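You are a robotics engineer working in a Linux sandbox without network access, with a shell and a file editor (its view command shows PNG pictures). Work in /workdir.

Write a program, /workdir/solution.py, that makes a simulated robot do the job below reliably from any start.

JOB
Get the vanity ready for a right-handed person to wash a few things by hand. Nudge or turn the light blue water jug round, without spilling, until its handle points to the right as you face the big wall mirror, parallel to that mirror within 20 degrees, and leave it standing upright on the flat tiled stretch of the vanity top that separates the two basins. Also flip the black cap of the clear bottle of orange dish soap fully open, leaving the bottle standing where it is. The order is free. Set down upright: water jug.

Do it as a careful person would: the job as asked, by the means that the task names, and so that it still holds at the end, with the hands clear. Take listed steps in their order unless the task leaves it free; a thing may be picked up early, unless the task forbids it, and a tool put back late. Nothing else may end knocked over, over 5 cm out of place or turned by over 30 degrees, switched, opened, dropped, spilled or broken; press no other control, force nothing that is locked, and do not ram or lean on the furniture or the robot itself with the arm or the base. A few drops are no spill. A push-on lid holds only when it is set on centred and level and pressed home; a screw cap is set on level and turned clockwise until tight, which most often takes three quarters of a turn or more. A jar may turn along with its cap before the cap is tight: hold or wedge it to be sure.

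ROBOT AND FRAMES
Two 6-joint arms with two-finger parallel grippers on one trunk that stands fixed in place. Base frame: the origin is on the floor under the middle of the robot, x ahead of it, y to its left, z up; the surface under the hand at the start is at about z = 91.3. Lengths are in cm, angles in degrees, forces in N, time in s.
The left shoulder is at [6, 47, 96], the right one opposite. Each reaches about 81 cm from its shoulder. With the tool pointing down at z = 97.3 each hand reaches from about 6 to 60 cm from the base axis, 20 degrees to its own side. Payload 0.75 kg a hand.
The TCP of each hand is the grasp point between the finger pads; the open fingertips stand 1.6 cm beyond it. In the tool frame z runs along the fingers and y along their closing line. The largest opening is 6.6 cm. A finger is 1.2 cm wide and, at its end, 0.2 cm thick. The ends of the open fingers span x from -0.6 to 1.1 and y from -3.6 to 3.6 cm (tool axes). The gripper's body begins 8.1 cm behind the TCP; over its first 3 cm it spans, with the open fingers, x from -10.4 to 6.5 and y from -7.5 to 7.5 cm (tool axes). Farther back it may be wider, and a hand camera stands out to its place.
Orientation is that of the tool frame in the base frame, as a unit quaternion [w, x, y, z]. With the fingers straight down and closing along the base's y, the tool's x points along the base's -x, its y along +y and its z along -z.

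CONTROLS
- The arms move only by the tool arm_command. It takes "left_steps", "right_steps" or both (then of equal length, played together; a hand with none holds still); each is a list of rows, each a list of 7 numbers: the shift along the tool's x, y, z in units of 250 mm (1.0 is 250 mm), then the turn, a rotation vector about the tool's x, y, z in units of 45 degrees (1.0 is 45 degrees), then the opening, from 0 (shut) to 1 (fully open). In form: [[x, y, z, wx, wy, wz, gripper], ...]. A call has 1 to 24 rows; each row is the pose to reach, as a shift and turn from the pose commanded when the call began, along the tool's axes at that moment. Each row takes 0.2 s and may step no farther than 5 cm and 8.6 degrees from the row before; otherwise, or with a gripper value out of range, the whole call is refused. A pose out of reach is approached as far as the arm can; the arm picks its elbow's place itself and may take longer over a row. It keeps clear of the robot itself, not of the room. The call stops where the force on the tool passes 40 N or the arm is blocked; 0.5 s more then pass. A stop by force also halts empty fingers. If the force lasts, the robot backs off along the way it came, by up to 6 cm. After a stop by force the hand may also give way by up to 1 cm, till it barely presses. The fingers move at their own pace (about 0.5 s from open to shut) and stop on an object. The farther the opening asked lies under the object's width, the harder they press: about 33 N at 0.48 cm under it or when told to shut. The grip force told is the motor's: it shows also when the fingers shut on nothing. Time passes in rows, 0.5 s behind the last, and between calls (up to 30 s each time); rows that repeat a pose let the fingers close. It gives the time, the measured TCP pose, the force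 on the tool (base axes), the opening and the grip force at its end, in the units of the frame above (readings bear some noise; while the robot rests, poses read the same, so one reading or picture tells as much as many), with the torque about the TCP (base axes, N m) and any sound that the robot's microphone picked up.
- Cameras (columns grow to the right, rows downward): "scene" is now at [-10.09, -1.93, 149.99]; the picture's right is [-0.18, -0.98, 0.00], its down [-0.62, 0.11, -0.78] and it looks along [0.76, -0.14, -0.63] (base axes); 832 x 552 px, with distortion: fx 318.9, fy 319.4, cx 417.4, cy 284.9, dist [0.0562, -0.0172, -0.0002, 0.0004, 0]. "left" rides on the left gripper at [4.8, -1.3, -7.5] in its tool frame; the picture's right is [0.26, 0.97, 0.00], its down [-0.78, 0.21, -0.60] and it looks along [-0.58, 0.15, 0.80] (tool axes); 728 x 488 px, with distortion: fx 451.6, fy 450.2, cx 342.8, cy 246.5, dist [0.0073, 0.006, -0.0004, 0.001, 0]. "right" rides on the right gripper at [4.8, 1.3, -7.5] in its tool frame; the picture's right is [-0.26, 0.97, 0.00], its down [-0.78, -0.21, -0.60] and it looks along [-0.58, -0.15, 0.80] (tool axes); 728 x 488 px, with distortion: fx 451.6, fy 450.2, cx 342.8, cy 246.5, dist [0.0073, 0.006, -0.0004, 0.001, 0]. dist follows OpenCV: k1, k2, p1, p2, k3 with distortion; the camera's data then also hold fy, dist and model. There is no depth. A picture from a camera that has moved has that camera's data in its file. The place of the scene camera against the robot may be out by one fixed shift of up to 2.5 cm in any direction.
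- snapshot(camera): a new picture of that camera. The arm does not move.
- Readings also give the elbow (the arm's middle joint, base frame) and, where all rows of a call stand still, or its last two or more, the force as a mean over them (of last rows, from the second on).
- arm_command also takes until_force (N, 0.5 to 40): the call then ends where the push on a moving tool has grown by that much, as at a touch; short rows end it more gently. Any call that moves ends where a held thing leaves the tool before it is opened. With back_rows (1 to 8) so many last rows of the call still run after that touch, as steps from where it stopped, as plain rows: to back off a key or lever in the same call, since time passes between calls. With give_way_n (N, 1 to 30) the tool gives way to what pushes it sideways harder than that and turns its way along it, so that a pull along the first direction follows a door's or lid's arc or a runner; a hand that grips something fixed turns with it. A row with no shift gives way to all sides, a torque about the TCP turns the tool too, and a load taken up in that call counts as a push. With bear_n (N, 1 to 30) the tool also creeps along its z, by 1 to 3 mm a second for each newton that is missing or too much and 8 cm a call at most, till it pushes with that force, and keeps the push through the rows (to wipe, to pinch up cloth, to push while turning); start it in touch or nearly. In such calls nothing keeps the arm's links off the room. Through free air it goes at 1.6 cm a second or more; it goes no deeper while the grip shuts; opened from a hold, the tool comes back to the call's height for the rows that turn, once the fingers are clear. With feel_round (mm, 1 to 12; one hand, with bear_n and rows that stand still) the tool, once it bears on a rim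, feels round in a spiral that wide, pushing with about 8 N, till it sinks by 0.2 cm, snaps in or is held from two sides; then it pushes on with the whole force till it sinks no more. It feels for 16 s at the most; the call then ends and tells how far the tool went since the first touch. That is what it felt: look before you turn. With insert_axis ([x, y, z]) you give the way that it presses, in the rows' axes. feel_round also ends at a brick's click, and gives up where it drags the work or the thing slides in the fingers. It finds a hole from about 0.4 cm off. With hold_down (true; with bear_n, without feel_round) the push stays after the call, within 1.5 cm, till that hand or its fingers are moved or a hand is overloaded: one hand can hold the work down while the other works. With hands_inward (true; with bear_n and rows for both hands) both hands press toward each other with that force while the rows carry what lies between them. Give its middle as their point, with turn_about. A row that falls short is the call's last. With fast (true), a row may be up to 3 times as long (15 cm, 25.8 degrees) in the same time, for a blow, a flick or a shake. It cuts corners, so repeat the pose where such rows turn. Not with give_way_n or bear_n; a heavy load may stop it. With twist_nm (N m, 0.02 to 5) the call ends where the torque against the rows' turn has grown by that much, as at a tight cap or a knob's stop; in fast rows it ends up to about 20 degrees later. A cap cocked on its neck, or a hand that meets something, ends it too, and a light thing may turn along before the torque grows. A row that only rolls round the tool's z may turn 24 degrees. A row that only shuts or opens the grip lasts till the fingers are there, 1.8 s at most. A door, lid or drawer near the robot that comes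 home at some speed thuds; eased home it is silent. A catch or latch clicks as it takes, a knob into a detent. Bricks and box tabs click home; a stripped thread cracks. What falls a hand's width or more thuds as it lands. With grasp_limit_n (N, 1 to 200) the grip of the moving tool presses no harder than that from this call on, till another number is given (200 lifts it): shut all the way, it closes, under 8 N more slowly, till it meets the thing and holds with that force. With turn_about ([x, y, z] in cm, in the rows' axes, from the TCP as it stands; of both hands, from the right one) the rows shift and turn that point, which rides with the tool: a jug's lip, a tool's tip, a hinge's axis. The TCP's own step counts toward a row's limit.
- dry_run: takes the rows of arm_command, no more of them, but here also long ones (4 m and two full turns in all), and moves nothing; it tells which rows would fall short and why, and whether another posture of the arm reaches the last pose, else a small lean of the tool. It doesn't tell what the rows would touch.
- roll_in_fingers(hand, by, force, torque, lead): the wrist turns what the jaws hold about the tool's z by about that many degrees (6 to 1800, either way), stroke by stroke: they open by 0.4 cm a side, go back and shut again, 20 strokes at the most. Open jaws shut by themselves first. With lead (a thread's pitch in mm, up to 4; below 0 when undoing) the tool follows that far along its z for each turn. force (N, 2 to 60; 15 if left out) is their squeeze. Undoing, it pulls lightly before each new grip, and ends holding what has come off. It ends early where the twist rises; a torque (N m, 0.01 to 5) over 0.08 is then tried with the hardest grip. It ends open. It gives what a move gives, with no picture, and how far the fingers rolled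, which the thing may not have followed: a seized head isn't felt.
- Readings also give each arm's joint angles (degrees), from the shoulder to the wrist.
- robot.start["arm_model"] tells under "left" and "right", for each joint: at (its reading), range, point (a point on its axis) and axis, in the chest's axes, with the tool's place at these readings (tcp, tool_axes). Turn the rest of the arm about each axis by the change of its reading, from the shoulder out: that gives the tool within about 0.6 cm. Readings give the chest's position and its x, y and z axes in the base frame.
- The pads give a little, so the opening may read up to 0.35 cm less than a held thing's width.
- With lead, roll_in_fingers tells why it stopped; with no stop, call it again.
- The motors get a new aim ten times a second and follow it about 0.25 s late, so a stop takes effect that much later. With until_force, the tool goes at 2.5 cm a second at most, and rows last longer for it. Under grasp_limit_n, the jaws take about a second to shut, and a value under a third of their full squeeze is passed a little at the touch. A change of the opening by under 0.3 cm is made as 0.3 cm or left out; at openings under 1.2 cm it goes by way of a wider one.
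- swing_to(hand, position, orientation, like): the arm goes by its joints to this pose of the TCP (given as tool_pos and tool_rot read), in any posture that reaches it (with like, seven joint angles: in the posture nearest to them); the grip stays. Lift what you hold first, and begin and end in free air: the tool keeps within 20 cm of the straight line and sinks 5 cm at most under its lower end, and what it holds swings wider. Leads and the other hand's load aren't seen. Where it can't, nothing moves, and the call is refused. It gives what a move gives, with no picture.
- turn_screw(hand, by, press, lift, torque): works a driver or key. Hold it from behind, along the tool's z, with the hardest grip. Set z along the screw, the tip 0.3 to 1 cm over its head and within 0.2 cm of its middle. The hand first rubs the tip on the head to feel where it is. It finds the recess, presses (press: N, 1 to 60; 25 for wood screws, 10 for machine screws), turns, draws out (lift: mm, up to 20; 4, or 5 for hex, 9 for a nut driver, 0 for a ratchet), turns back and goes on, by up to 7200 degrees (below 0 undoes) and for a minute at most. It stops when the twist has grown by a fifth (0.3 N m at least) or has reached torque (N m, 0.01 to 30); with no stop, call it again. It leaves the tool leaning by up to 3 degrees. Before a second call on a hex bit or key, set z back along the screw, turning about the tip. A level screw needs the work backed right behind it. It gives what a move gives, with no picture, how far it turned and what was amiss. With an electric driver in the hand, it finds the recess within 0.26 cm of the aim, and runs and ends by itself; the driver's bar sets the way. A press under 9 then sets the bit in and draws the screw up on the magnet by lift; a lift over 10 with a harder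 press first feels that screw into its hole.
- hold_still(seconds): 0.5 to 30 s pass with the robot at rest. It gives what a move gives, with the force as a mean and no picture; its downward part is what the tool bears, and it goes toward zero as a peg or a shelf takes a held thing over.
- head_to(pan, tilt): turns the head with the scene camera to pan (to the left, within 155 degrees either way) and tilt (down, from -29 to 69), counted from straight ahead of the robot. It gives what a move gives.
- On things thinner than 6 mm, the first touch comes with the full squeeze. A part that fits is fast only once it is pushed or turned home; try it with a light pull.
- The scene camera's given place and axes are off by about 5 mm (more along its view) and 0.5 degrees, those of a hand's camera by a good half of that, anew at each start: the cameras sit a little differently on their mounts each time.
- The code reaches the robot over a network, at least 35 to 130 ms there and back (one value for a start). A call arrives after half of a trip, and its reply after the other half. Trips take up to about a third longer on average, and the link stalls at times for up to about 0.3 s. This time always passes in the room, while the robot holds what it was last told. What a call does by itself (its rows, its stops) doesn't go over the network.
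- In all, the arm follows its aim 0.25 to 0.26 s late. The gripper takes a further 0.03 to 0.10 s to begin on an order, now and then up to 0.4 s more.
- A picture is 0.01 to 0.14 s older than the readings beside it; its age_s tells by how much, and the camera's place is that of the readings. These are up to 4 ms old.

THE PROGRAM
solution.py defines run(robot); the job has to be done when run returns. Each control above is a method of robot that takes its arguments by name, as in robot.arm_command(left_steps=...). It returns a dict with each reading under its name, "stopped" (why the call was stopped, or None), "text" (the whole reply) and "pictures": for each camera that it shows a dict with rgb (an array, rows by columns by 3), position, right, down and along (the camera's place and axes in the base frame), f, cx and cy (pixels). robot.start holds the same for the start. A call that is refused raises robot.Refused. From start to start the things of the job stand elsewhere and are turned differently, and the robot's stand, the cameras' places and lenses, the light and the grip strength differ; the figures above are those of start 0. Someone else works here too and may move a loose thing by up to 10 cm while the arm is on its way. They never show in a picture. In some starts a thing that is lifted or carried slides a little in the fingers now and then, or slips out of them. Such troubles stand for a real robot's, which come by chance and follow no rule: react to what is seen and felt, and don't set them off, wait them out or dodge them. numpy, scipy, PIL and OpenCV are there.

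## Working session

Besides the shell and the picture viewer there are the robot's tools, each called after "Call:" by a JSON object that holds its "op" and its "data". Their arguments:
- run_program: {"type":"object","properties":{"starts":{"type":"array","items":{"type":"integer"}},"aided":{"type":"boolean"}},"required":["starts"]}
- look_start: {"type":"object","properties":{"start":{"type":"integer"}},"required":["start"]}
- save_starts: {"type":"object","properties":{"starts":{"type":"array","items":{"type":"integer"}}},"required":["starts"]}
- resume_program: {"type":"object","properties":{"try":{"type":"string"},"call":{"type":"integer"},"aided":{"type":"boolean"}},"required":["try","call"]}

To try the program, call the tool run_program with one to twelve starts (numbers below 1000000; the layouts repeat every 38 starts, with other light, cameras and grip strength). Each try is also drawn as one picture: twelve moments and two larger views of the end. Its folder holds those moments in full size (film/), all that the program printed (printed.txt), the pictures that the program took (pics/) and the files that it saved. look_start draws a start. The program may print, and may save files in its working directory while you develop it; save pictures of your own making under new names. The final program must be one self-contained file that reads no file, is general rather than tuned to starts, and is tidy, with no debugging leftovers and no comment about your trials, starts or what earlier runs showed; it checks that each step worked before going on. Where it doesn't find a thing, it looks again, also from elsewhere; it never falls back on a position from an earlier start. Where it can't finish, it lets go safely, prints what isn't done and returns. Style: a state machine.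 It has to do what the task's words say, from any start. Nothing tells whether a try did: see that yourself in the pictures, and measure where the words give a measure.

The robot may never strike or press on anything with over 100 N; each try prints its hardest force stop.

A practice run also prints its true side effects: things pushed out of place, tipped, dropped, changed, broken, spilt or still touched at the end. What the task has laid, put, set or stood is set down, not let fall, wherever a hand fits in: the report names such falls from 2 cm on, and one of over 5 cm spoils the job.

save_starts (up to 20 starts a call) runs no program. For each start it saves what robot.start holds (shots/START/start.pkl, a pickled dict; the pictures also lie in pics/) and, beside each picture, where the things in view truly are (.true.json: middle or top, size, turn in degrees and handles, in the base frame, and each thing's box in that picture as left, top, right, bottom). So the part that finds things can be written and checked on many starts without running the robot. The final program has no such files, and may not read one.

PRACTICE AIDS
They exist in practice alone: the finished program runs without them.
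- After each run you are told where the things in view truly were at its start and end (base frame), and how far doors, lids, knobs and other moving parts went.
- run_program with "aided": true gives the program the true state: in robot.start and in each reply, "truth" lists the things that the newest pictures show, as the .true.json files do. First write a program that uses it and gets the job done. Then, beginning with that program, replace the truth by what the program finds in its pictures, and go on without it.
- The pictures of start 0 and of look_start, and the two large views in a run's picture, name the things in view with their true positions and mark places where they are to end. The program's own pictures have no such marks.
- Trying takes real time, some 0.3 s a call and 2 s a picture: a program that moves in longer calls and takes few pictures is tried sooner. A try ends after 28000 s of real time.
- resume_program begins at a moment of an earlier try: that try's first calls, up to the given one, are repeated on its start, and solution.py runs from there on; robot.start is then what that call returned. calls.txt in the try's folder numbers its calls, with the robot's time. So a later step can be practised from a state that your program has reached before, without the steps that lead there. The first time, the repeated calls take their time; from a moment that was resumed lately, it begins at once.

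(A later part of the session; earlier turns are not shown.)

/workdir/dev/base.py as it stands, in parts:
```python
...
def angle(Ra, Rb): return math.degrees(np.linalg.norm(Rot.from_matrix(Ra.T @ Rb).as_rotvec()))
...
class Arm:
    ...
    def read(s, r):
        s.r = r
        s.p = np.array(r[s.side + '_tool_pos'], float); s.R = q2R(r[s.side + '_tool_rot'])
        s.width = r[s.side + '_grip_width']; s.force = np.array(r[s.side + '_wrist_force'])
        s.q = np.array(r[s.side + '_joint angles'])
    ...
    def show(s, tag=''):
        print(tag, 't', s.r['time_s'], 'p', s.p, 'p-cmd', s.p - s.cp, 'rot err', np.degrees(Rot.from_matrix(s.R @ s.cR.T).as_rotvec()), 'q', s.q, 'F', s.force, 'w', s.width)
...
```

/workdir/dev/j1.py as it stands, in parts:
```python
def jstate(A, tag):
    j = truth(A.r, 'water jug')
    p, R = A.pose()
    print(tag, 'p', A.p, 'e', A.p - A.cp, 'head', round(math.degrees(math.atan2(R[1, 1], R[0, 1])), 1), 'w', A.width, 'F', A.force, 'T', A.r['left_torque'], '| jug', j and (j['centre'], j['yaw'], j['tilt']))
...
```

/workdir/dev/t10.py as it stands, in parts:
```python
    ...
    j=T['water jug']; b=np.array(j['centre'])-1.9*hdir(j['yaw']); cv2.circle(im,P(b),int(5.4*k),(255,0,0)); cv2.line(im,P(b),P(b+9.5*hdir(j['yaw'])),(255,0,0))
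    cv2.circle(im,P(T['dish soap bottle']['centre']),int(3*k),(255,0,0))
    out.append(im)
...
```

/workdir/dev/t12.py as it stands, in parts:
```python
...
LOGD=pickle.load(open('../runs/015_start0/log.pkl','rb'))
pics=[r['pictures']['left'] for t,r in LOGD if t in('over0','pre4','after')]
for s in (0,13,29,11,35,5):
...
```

View /workdir/view/a.png

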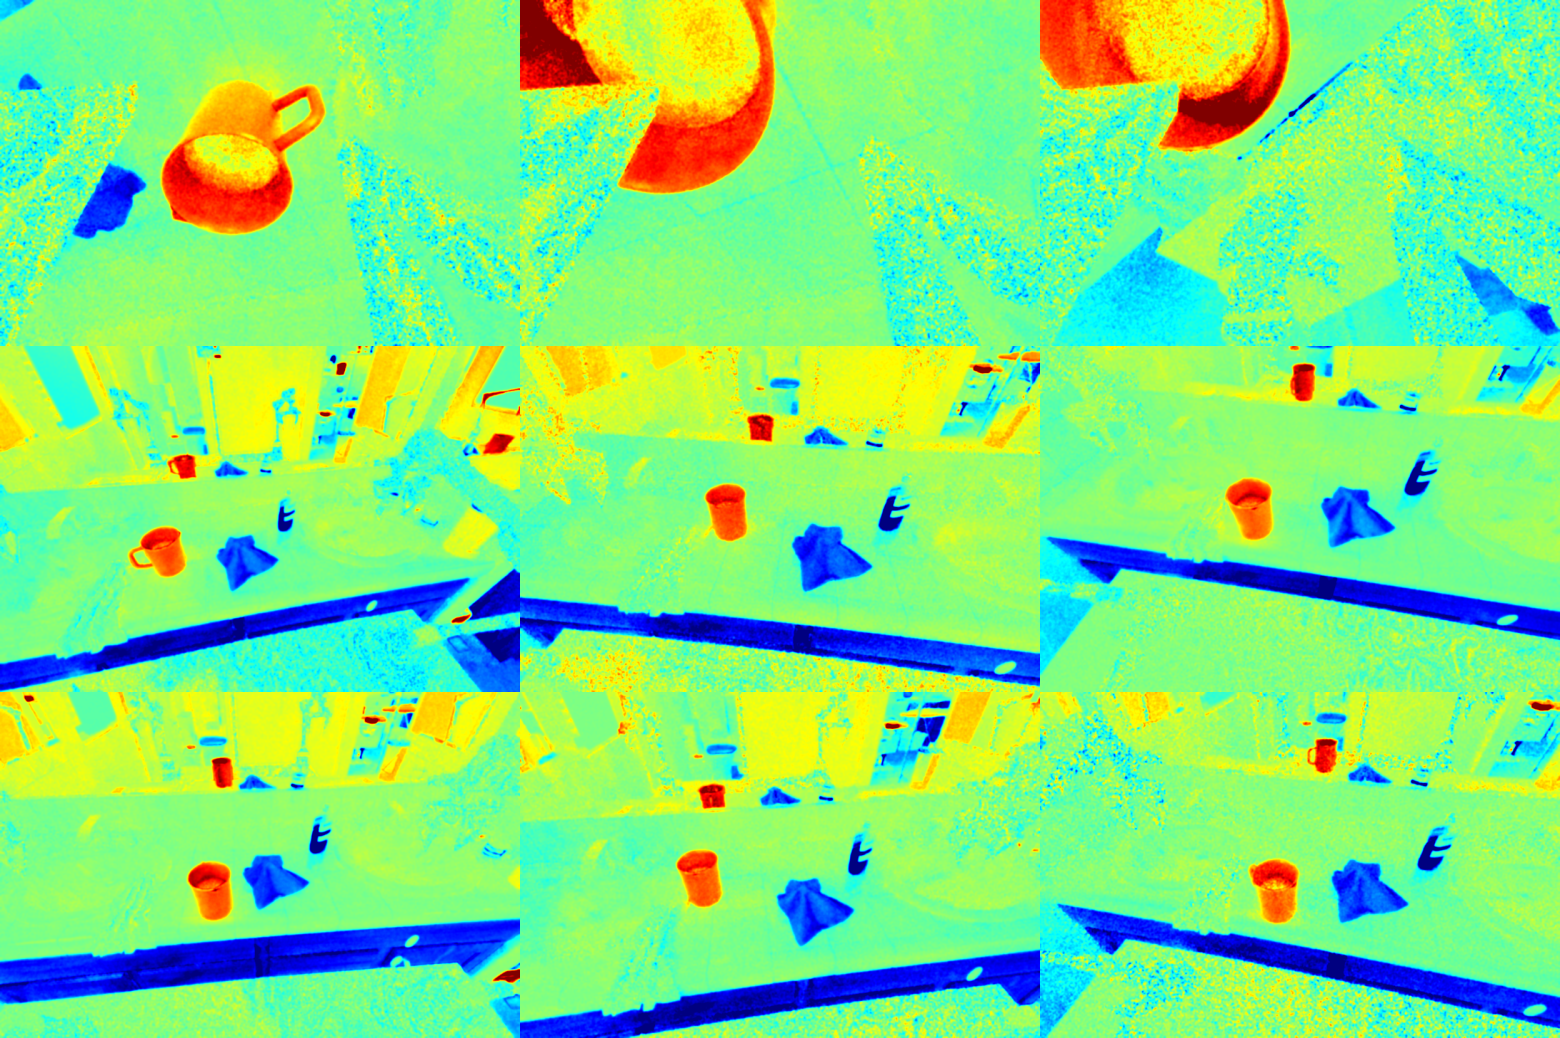

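```bash
mkdir -p /workdir/src; cd /workdir/src; cat > a_geom.py <<'EOF'
"""Turn the water jug's handle to the right and flip the soap bottle's cap open.

The left hand takes the jug by its rim and turns it where it stands. The right
hand pinches the lid, levers it out of its catch against the cap's collar and
pushes it over with the fingertips. Every step is checked in pictures.

Lengths are in cm and angles in degrees; places are in the base frame.
"""
import itertools
import math

import cv2
import numpy as np
from scipy import ndimage as ndi
from scipy.optimize import least_squares

UP = np.array([0.0, 0.0, 1.0])
COUNTER = 91.3

# The gripper, in the tool frame.
OPENING = 6.6
TIP_LOW = np.array([-0.25, 0.0, 1.6])    # fingertip corner away from the camera
TIP_HIGH = np.array([0.8, 0.0, 1.6])     # fingertip corner on the camera's side
WRIST = np.array([0.0, 0.0, -20.0])

# The jug, from the middle of its rim, with the handle along x.
JUG_HEIGHT, JUG_RIM, JUG_FOOT = 14.1, 5.4, 4.6
JUG_HANDLE = [(5.0, -2.0), (8.8, -2.8), (8.8, -9.2), (4.7, -10.6)]

# The cap, from the middle of its collar's top, with the hinge along x.
CAP_HEIGHT = 19.0
HINGE = np.array([1.25, 0.0, 0.1])
LID_OPEN = 150.0


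class Trouble(Exception):
    """A step did not go as it should."""


# ---------------------------------------------------------------- geometry

def unit(v):
    return np.asarray(v, float) / np.linalg.norm(v)


def wrap(degrees):
    return (degrees + 180.0) % 360.0 - 180.0


def toward(heading):
    return np.array([math.cos(math.radians(heading)), math.sin(math.radians(heading)), 0.0])


def heading_of(v):
    return math.degrees(math.atan2(v[1], v[0]))


def rotation(vector):
    """The matrix of a rotation vector in degrees."""
    return cv2.Rodrigues(np.radians(np.asarray(vector, float)))[0]


def rotation_vector(matrix):
    return np.degrees(cv2.Rodrigues(matrix)[0].ravel())


def orthonormal(columns):
    u, _, v = np.linalg.svd(np.array(columns, float).T)
    return u @ v


def tool_frame(heading, lean, roll=0.0):
    """Fingers down, leaned toward the heading, then rolled about their own axis."""
    return (rotation(heading * UP) @ rotation([0, -lean, 0])
            @ np.diag([-1.0, 1.0, -1.0]) @ rotation(roll * UP))


def between(start, end, step, turn):
    """Poses from behind start up to end, at most step and turn apart."""
    shift, spin = end[0] - start[0], rotation_vector(start[1].T @ end[1])
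    n = max(1, math.ceil(np.linalg.norm(shift) / step), math.ceil(np.linalg.norm(spin) / turn))
    return [(start[0] + shift * k / n, start[1] @ rotation(spin * k / n)) for k in range(1, n + 1)]


def circle(radius, z, n=40):
    a = np.arange(n) * 2 * np.pi / n
    return np.c_[radius * np.cos(a), radius * np.sin(a), np.full(n, float(z))]


def grid(xs, ys, z):
    x, y = np.meshgrid(xs, ys, indexing='ij')
    return np.stack([x, y, np.full(x.shape, float(z))], -1)


EOF
cat > b_view.py <<'EOF'
# ---------------------------------------------------------------- pictures

class View:
    """A picture with its camera, as brightness and as blue-green tint."""

    def __init__(self, picture):
        self.position = np.array(picture['position'], float)
        self.axes = orthonormal([picture['right'], picture['down'], picture['along']])
        self.focal = np.array([picture['f'], picture.get('fy', picture['f'])])
        self.centre = np.array([picture['cx'], picture['cy']])
        self.dist = np.array(picture.get('dist', [0] * 5), float)
        rgb = picture['rgb'].astype('float32')
        self.light = ndi.gaussian_filter(np.log(rgb.mean(2) + 15), 0.8)
        self.tint = np.log(cv2.GaussianBlur(rgb, (0, 0), 1.2) + 20) @ np.float32([-1, 1.3, -0.3])
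        self.usable = np.ones(self.light.shape, 'uint8')

    def project(self, points):
        local = (np.asarray(points, float) - self.position) @ self.axes
        depth = np.maximum(local[..., 2], 0.1)
        x, y = local[..., 0] / depth, local[..., 1] / depth
        k1, k2, p1, p2, k3 = self.dist
        r2 = np.minimum(x * x + y * y, 3.0)
        k = 1 + r2 * (k1 + r2 * (k2 + r2 * k3))
        bent = [x * k + 2 * p1 * x * y + p2 * (r2 + 2 * x * x),
                y * k + 2 * p2 * x * y + p1 * (r2 + 2 * y * y)]
        return np.stack(bent, -1) * self.focal + self.centre

    def ray(self, pixel):
        flat = (np.asarray(pixel, float) - self.centre) / self.focal
        x, y = cv2.undistortPoints(flat.reshape(1, 1, 2), np.eye(3), self.dist).ravel()
        return self.axes @ [x, y, 1.0]

    def shows(self, pixels):
        return ndi.map_coordinates(self.usable, [pixels[..., 1], pixels[..., 0]], order=0) > 0

    def mask(self, parts, margin=0):
        """The pixels that these convex bodies cover."""
        return filled([self.project(part) for part in parts], self.light.shape, margin)


def filled(pixel_sets, shape, margin=0):
    mask = np.zeros(shape, 'uint8')
    for pixels in pixel_sets:
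        cv2.fillConvexPoly(mask, cv2.convexHull(pixels.round().astype('int32')), 1)
    return cv2.dilate(mask, disc(margin))


def disc(radius):
    return cv2.getStructuringElement(cv2.MORPH_ELLIPSE, (2 * radius + 1, 2 * radius + 1))


def sample(image, pixels):
    return ndi.map_coordinates(image, [pixels[..., 1], pixels[..., 0]], order=1, mode='nearest')


def contrast(view, image, places, inner, outer):
    """For each place, how much higher the image is at the outer points than at the inner."""
    means, seen = [], True
    for offsets in (outer, inner):
        pixels = view.project(places[..., None, :] + offsets)
        shown = view.shows(pixels)
        means.append((sample(image, pixels) * shown).sum(-1) / np.maximum(shown.sum(-1), 1))
        seen = seen & (shown.mean(-1) > 0.25)
    return (means[0] - means[1]) * seen


def best_of(score, places):
    index = np.unravel_index(score.argmax(), score.shape)
    return score[index], places[index]


def find_edges(image, pixels, normals, reach):
    """The steepest rise along each normal within reach: where it is and how high."""
    offsets = np.arange(-reach - 1, reach + 1.01, 0.25)
    values = sample(image, pixels[:, None] + offsets[:, None] * normals[:, None])
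    rise, offsets = values[:, 8:] - values[:, :-8], offsets[4:-4]
    best = (rise * np.exp(-0.5 * (offsets / (1.5 * reach)) ** 2)).argmax(1)
    return pixels + offsets[best, None] * normals, rise[np.arange(len(pixels)), best]


def outline(view, parts):
    """Points on the joint silhouette of convex bodies, as mixes of their corners, and normals."""
    corners = [view.project(part) for part in parts]
    hulls = [cv2.convexHull(c.astype('float32'), returnPoints=False).ravel() for c in corners]
    shapes = [c[h].astype('float32') for c, h in zip(corners, hulls)]
    firsts = np.cumsum([0] + [len(part) for part in parts])
    mixes, normals = [], []
    for k, (pixels, hull) in enumerate(zip(corners, hulls)):
        others = shapes[:k] + shapes[k + 1:]
        for i, j in zip(hull, np.roll(hull, -1)):
            side = pixels[j] - pixels[i]
            normal = np.array([side[1], -side[0]]) / max(np.linalg.norm(side), 1e-9)
            n = int(np.clip(np.linalg.norm(side) / 3, 1, 30))
            for t in (np.arange(n) + 0.5) / n:
                point = tuple(float(v) for v in pixels[i] + t * side)
                if all(cv2.pointPolygonTest(other, point, True) < -2 for other in others):
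                    mix = np.zeros(firsts[-1])
                    mix[firsts[k] + i], mix[firsts[k] + j] = 1 - t, t
                    mixes.append(mix)
                    normals.append(normal * np.sign(normal @ (pixels[i] - pixels.mean(0))))
    return np.array(mixes), np.array(normals)


def fit_outline(view, image, model, guess, spread, reaches, step, slack):
    """Fit a model's silhouette to edges where the image rises outward by about step.

    Gives the model's parameters and the share of its outline that lies on such edges.
    """
    guess = x = np.array(guess, float)
    for reach in reaches:
        parts = model(x)
        mixes, normals = outline(view, parts)
        pixels = view.project(mixes @ np.vstack(parts))
        edges, rise = find_edges(image, pixels, normals, reach)
        shown = view.shows(pixels) & view.shows(edges)
        weight = np.clip(rise / step - 0.3, 0, 1) * shown

        def misses(x):
            return ((view.project(mixes @ np.vstack(model(x))) - edges) * normals).sum(1)

        def residuals(x):
            miss, scale = weight * misses(x), max(slack / 2, reach / 5)
            return np.r_[np.sign(miss) * scale * np.sqrt(np.log1p((miss / scale) ** 2)),
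                         (x - guess) / spread]

        x = least_squares(residuals, x, x_scale=spread, max_nfev=25).x
    on_edge = (np.abs(misses(x)) < slack) & (weight > 0.3)
    return x, on_edge.sum() / max(shown.sum(), 0.35 * len(shown))


def bearing(view, image, body, centre, points):
    """The heading in which a part sticks out of a round body, and how plainly (up to 1)."""
    headings = np.arange(-180.0, 180.0, 2.0)
    pixels = view.project(np.array([points @ rotation(h * UP).T for h in headings]) + centre)
    covered = view.mask(body, 1)
    shown = view.shows(pixels) & (sample(covered.astype('float32'), pixels) < 0.5)
    if not shown.any() or not covered.any():
        return 0.0, 0.0
    values = sample(image, pixels)
    inside, outside = np.median(image[covered > 0]), np.median(values[shown])
    likeness = np.clip(2 * (values - outside) / (inside - outside + 1e-9) - 1, -1, 1)
    score = ndi.gaussian_filter1d((likeness * shown).mean(1), 1.0, mode='wrap')
    return headings[score.argmax()], score.max()


EOF
cat > c_things.py <<'EOF'
# ---------------------------------------------------------------- the things in pictures

def jug_body(x):
    """The jug's body for its rim's middle and two angles of tilt."""
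    body = np.vstack([circle(JUG_RIM, 0), circle(JUG_FOOT, -JUG_HEIGHT)])
    return [body @ rotation([x[3], x[4], 0]).T + x[:3]]


def find_jug(view, near=None, reach=12.0):
    """The middle of the jug's rim, or None. Without near, all of the counter is searched."""
    if near is None:
        places = grid(np.arange(15, 80, 1.5), np.arange(-40, 60, 1.5), COUNTER + JUG_HEIGHT)
    else:
        places = near + grid(*[np.linspace(-reach, reach, 33)] * 2, 0)
    inner = np.vstack([circle(JUG_RIM - 0.7, 0, 24), circle(JUG_FOOT - 0.7, -10, 12)])
    outer = np.vstack([circle(JUG_RIM + 1.0, 0, 24), circle(JUG_FOOT + 2.5, -JUG_HEIGHT, 12)])
    score, place = best_of(contrast(view, -view.tint, places, inner, outer), places)
    if score < 0.025:
        return None
    per_cm = view.focal[0] / np.linalg.norm(place - view.position)
    reaches = [max(2, round(per_cm * cm)) for cm in (1.5, 0.8, 0.4, 0.2)]
    x, share = fit_outline(view, -view.tint, jug_body, [*place, 0, 0], [5, 5, 0.5, 1, 1],
                           reaches, 0.04, max(1.5, 0.12 * per_cm))
    return x[:3] if share > 0.5 else None


def find_handle(view, rim):
    """The heading of the jug's handle, or None where it does not show."""
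    bar = np.vstack([np.linspace(a, b, 8) for a, b in zip(JUG_HANDLE, JUG_HANDLE[1:])])
    points = np.array([[r, side, z] for r, z in bar for side in (-0.4, 0, 0.4)])
    heading, plain = bearing(view, view.tint, jug_body([*rim, 0, 0]), rim, points)
    return heading if plain > 0.12 else None


def find_bottle(view):
    """The place of the cap of the upright bottle with orange soap, or None."""
    def upright(sideways, heights):
        return [across * s + UP * (h - CAP_HEIGHT) for s in sideways for h in heights]

    places = grid(np.arange(20, 85, 0.5), np.arange(-75, 25, 0.5), COUNTER + CAP_HEIGHT)
    across = toward(-100)
    orange = contrast(view, view.tint, places, upright((-1.5, 0, 1.5), (1, 2.5, 4, 6, 8, 10)),
                      upright((-6, 6), (1, 4, 8)) + upright((-2, 0, 2), (-5, -3.5, 15)))
    black = contrast(view, view.light, places, upright((-0.7, 0, 0.7), (18, 18.7, 19.4)),
                     upright((-3, 3), (17.5, 18.5, 19.5)) + upright((-1, 1), (15, 22)))
    score, place = best_of(np.clip(orange, 0, 0.4) * np.clip(black, 0, 1.2), places)
    return place if score > 0.04 else None


def cap_parts(x):
    """Collar, lid and tab for the cap's place, two angles of tilt, heading and lid angle."""
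    collar = np.vstack([circle(1.45, -1.76), circle(1.45, -0.07), circle(1.38, 0)])
    lid = np.vstack([circle(1.05, 0.05), circle(1.05, 0.64), circle(0.9, 0.79)])
    tab = np.array(list(itertools.product((-1.53, -0.8), (-0.41, 0.41), (0.44, 0.68))))
    swing = rotation([0, x[6], 0])
    frame = rotation([x[3], x[4], 0]) @ rotation(x[5] * UP)
    parts = [collar] + [(part - HINGE) @ swing.T + HINGE for part in (lid, tab)]
    return [part @ frame.T + x[:3] for part in parts]


def scan_cap(view, near, heading, lid, reach):
    """The place within reach of near where the picture is most like the dark cap."""
    light = np.where(view.usable, view.light, np.median(view.light[view.usable > 0]) - 0.3)
    light = light.astype('float32')
    rows, columns = np.indices(light.shape)
    distance = np.linalg.norm(near - view.position)
    middle = view.project(near)
    far = np.hypot(columns - middle[0], rows - middle[1]) > view.focal[0] * reach / distance
    best = (-1.0, near)
    for shift in np.linspace(-1, 1, 7) * min(reach, 0.3 * distance):
        place = near + shift * unit(near - view.position)
        shapes = [view.project(part) - middle for part in cap_parts([*place, 0, 0, heading, lid])]
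        half = int(min(max(np.abs(shape).max() for shape in shapes), 250) * 1.2) + 6
        body = filled([shape + half for shape in shapes], (2 * half + 1, 2 * half + 1))
        band = disc(max(2, round(0.25 * view.focal[0] / (distance + shift))))
        around, border = cv2.dilate(body, band) - body, body - cv2.erode(body, band)
        kernel = around / around.sum() - (border / border.sum() + body / body.sum()) / 2
        score = cv2.filter2D(light, -1, kernel.astype('float32'), borderType=cv2.BORDER_REPLICATE)
        score[far] = -1.0
        row, column = np.unravel_index(score.argmax(), score.shape)
        if score[row, column] > best[0]:
            depth = (place - view.position) @ view.axes[:, 2]
            best = (score[row, column], view.position + depth * view.ray((column, row)))
    return best


def find_cap(view, near, heading, lids, reach):
    """The cap's place and lid angle, or None; lids are the angles to start from."""
    scans = sorted(((*scan_cap(view, near, heading, lid, reach), lid) for lid in lids),
                   key=lambda scan: -scan[0])
    fits = [fit_outline(view, view.light, cap_parts, [*place, 0, 0, heading, lid],
                        [2, 2, 2, 3, 3, 4, 15], (12, 6, 3, 2), 0.25, 1.2)
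            for _, place, lid in scans[:2]]
    x, share = max(fits, key=lambda fit: fit[1])
    return (x[:3], x[6]) if share > 0.45 else None


def find_hinge(view, cap):
    """The heading from the tab to the hinge of a shut cap seen from above, or None."""
    tab = grid((-1.42, -1.46, -1.5), np.linspace(-0.4, 0.4, 9), 0.68).reshape(-1, 3)
    heading, plain = bearing(view, view.light, cap_parts([*cap, 0, 0, 0, 0])[:1], cap, tab)
    return heading if plain > 0.2 else None


class Counter:
    """The vanity top as a map, with the heading that faces the mirror."""

    CELL = 0.5

    def __init__(self, view):
        self.places = grid(np.arange(10, 90, self.CELL), np.arange(-50, 60, self.CELL), COUNTER)
        pixels = view.project(self.places)
        self.shown = view.shows(pixels)
        self.light, self.tint = sample(view.light, pixels), sample(view.tint, pixels)

    def facing(self):
        """The heading square to the long lines of the tiles, the front edge and the mirror."""
        slope = np.array(np.gradient(ndi.gaussian_filter(self.light, 1.0)))[:, self.shown]

        def sharpness(heading):
            ahead = toward(heading)
            line = (self.places[self.shown] @ ahead / self.CELL).round().astype(int)
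            return (np.bincount(line - line.min(), ahead[:2] @ slope) ** 2).sum()

        return max(np.arange(-44.0, 45.0), key=sharpness)

    def room(self):
        """For each place, the distance to what is not flat tile. The jug does not count."""
        light, tint = ndi.median_filter(self.light, 5), ndi.median_filter(self.tint, 5)
        tint = tint - np.median(tint[self.shown])
        slope = ndi.gaussian_gradient_magnitude(light, 1.0) / self.CELL
        taken = (tint < -0.05) | (light < np.median(light[self.shown]) - 0.5) | (slope > 0.07)
        jug = ndi.binary_dilation(ndi.binary_fill_holes(tint > 0.05), disc(6))
        return ndi.distance_transform_edt(~(taken & ~jug) & self.shown) * self.CELL


EOF
cat > /workdir/dev/tv1.py <<'EOF'
import json,pickle,time,sys
for f in ('a_geom','b_view','c_things'): exec(open(f'/workdir/src/{f}.py').read())
from PIL import Image
np.set_printoptions(precision=1,suppress=True)
_fit=fit_outline; last={}
def fit_outline(*a,**k):
    r=_fit(*a,**k); last['fit']=r; return r
_best=best_of
def best_of(s,p):
    r=_best(s,p); last['score']=r[0]
    far=np.linalg.norm(p-r[1],axis=-1)>10; last['second']=s[far].max() if far.any() else 0
    return r
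_b=bearing
def bearing(*a):
    r=_b(*a); last['b']=r; return r
ims=[]
for s in range(38):
    st=pickle.load(open(f'/workdir/shots/{s}/start.pkl','rb')); v=View(st['pictures']['scene'])
    T={t['name']:t for t in json.load(open(f'/workdir/shots/{s}/pics/000_scene.true.json'))['things']}
    j=T['water jug']; jt=np.array(j['centre'])-1.6*toward(j['yaw']); jt[2]=105.4; bt=np.array(T['dish soap bottle']['centre'])+9.5*UP
    t0=time.time(); c=find_jug(v); a=(round(last['score'],3),round(last['second'],3),round(last['fit'][1],2)); h=find_handle(v,c) if c is not None else None
    b=find_bottle(v); C=Counter(v); f=C.facing(); room=C.room()
    print(s,'jug',None if c is None else c-jt,*a,'yaw',j['yaw'],None if h is None else wrap(h-j['yaw']),round(last['b'][1],2),'| bottle',None if b is None else b-bt,round(last['score'],3),round(last['second'],3),'| face',f,round(time.time()-t0,1))
    im=np.clip(np.exp(C.light)*1.3,0,255)[...,None].repeat(3,2); im[room==0]=im[room==0]*.5+[120,0,0]; im[room>10]=im[room>10]*.5+[0,100,0]
    im=np.ascontiguousarray(im.astype('uint8'))
    if c is not None: cv2.circle(im,(int((c[1]+50)*2),int((c[0]-10)*2)),10,(0,0,255))
    ims.append(im[::-1,::-1])
ims+= [ims[0]*0]*4
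Image.fromarray(np.vstack([np.hstack(ims[i:i+7]) for i in range(0,42,7)])).save('/workdir/view/a.png')
EOF
python3 /workdir/dev/tv1.py
```

```text
0 jug [-1.1  0.1  0.8] 0.087 0.058 0.67 yaw 104.0 4.0 0.51 | bottle [-1.3  1.7  0. ] 0.249 0.022 | face 0.0 1.1
1 jug [0.8 1.1 1.1] 0.08 0.058 0.99 yaw -160.0 None 0.0 | bottle [1.7 1.2 0. ] 0.269 0.033 | face 0.0 1.1
2 jug [1.1 1.5 0.9] 0.096 0.059 0.77 yaw 171.0 None 0.07 | bottle [0.2 2.7 0. ] 0.264 0.02 | face 0.0 1.0
3 jug [-0.8  1.4  1.2] 0.083 0.058 0.72 yaw -13.0 None 0.06 | bottle [-0.3  1.7  0. ] 0.263 0.033 | face -1.0 1.0
4 jug [2.3 0.6 1.2] 0.076 0.056 0.57 yaw -138.0 None 0.08 | bottle [2.2 0.7 0. ] 0.28 0.023 | face 0.0 1.0
5 jug [-1.3 -1.5  0.8] 0.078 0.059 0.71 yaw 62.0 4.0 0.17 | bottle [-1.3  0.7  0. ] 0.274 0.026 | face 0.0 1.0
6 jug [ 0.6 -0.9  0.7] 0.074 0.058 0.78 yaw 116.0 0.0 0.5 | bottle [-0.3  0.2  0. ] 0.259 0.026 | face -1.0 0.9
7 jug [ 2.  -0.2  1.5] 0.079 0.061 0.85 yaw -145.0 None 0.02 | bottle [ 2.2 -1.3  0. ] 0.256 0.03 | face 0.0 1.2
8 jug [-1.8 -0.1  1.8] 0.085 0.061 0.73 yaw -25.0 None 0.12 | bottle [ 0.2 -0.8  0. ] 0.262 0.039 | face 0.0 1.2
9 jug [0.5 2.7 1.5] 0.076 0.062 0.62 yaw -36.0 -4.0 0.18 | bottle [2.2 1.7 0. ] 0.253 0.032 | face 0.0 1.1
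10 jug [0.8 0.4 1.2] 0.075 0.062 0.9 yaw 145.0 -1.0 0.42 | bottle [1.2 1.2 0. ] 0.271 0.029 | face 0.0 1.0
11 jug [-1.1  0.5  1.2] 0.09 0.06 0.76 yaw 19.0 None 0.0 | bottle [0.2 1.7 0. ] 0.275 0.028 | face 0.0 1.0
12 jug [-0.9  0.3  1.2] 0.098 0.057 0.84 yaw 19.0 None 0.0 | bottle [0.2 0.7 0. ] 0.265 0.032 | face 0.0 1.0
13 jug [-1.  -0.8  2.1] 0.087 0.06 0.87 yaw -4.0 None 0.0 | bottle [ 0.7 -0.8  0. ] 0.265 0.034 | face -1.0 1.0
14 jug [ 1.3 -2.1  1.6] 0.077 0.062 0.88 yaw 135.0 1.0 0.35 | bottle [ 2.2 -1.3  0. ] 0.286 0.032 | face 0.0 1.1
15 jug [1.3 0.9 0.9] 0.081 0.061 0.82 yaw -49.0 -5.0 0.29 | bottle [1.7 1.2 0. ] 0.278 0.026 | face 0.0 1.0
16 jug [ 0.2 -2.8  1. ] 0.081 0.056 0.87 yaw 89.0 5.0 0.56 | bottle [ 0.7 -1.3  0. ] 0.271 0.042 | face 0.0 1.0
17 jug [-0.   0.6  1.4] 0.087 0.063 0.71 yaw -22.0 None 0.09 | bottle [0.7 0.7 0. ] 0.268 0.027 | face 0.0 1.1
18 jug [-0.3  0.8  2.1] 0.095 0.059 0.82 yaw 25.0 None 0.0 | bottle [1.7 1.7 0. ] 0.258 0.023 | face 0.0 1.0
19 jug [ 1.3 -0.5  1.6] 0.069 0.061 0.76 yaw -138.0 None 0.04 | bottle [ 1.7 -0.8  0. ] 0.265 0.036 | face -1.0 1.0
20 jug [ 1.1 -1.5  1.4] 0.076 0.062 0.8 yaw 85.0 5.0 0.51 | bottle [ 2.2 -0.8  0. ] 0.276 0.029 | face 0.0 1.1
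21 jug [ 0.7 -1.   1.4] 0.075 0.056 0.81 yaw 129.0 -1.0 0.43 | bottle [ 1.2 -0.8  0. ] 0.239 0.031 | face 0.0 1.0
22 jug [ 0.8 -1.9  0.9] 0.078 0.061 0.68 yaw 92.0 4.0 0.66 | bottle [ 1.7 -0.3  0. ] 0.283 0.04 | face 0.0 1.0
23 jug [0.3 0.7 1. ] 0.072 0.062 0.72 yaw -22.0 -2.0 0.29 | bottle [1.2 0.7 0. ] 0.272 0.03 | face 0.0 0.9
24 jug [ 0.4 -1.3  1.4] 0.09 0.065 0.85 yaw 11.0 None 0.0 | bottle [ 1.2 -0.3  0. ] 0.294 0.034 | face -1.0 1.0
25 jug [1.6 1.4 1.8] 0.068 0.06 0.69 yaw -130.0 0.0 0.32 | bottle [2.7 0.7 0. ] 0.277 0.032 | face 0.0 1.1
26 jug [ 0.9 -2.5  1.1] 0.07 0.06 0.65 yaw 87.0 5.0 0.59 | bottle [ 1.7 -1.8  0. ] 0.275 0.027 | face 0.0 1.1
27 jug [0.8 0.5 1.1] 0.072 0.061 0.84 yaw 57.0 3.0 0.27 | bottle [1.2 1.7 0. ] 0.269 0.032 | face 0.0 1.0
28 jug [ 0.8 -0.8  1.9] 0.075 0.059 0.92 yaw -176.0 None 0.0 | bottle [ 1.7 -0.8  0. ] 0.26 0.025 | face 0.0 1.0
29 jug [-1.3 -1.6  1.3] 0.07 0.059 0.65 yaw 29.0 None 0.0 | bottle [-0.8 -0.8  0. ] 0.273 0.03 | face -1.0 1.1
30 jug [-1.3  0.3  1. ] 0.071 0.06 0.89 yaw 135.0 -1.0 0.35 | bottle [-1.3  1.2  0. ] 0.261 0.029 | face 0.0 1.1
31 jug [ 1.6 -1.   1.5] 0.077 0.063 0.95 yaw 170.0 None 0.02 | bottle [ 1.7 -0.3  0. ] 0.289 0.036 | face -1.0 1.0
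32 jug [0.7 1.4 0.7] 0.082 0.06 0.87 yaw 126.0 0.0 0.4 | bottle [-0.3  3.2  0. ] 0.261 0.027 | face 0.0 1.0
33 jug [-0.8  1.6  2.6] 0.074 0.056 0.67 yaw -5.0 None 0.0 | bottle [2.7 1.2 0. ] 0.269 0.038 | face 0.0 1.1
34 jug [ 1.8 -0.7  0.8] 0.066 0.059 0.69 yaw -34.0 -2.0 0.31 | bottle [ 2.7 -0.3  0. ] 0.272 0.023 | face 0.0 1.1
35 jug [-1.7 -1.6  1.6] 0.08 0.06 0.9 yaw 2.0 None 0.0 | bottle [ 1.2 -1.3  0. ] 0.287 0.035 | face 0.0 1.1
36 jug [ 0.4 -1.7  0.7] 0.083 0.06 0.87 yaw 163.0 -1.0 0.3 | bottle [-0.3 -0.3  0. ] 0.282 0.042 | face 0.0 1.0
37 jug [-0.9 -1.1  0.7] 0.084 0.061 0.9 yaw 76.0 6.0 0.48 | bottle [-0.8  0.7  0. ] 0.275 0.024 | face 0.0 1.0
```

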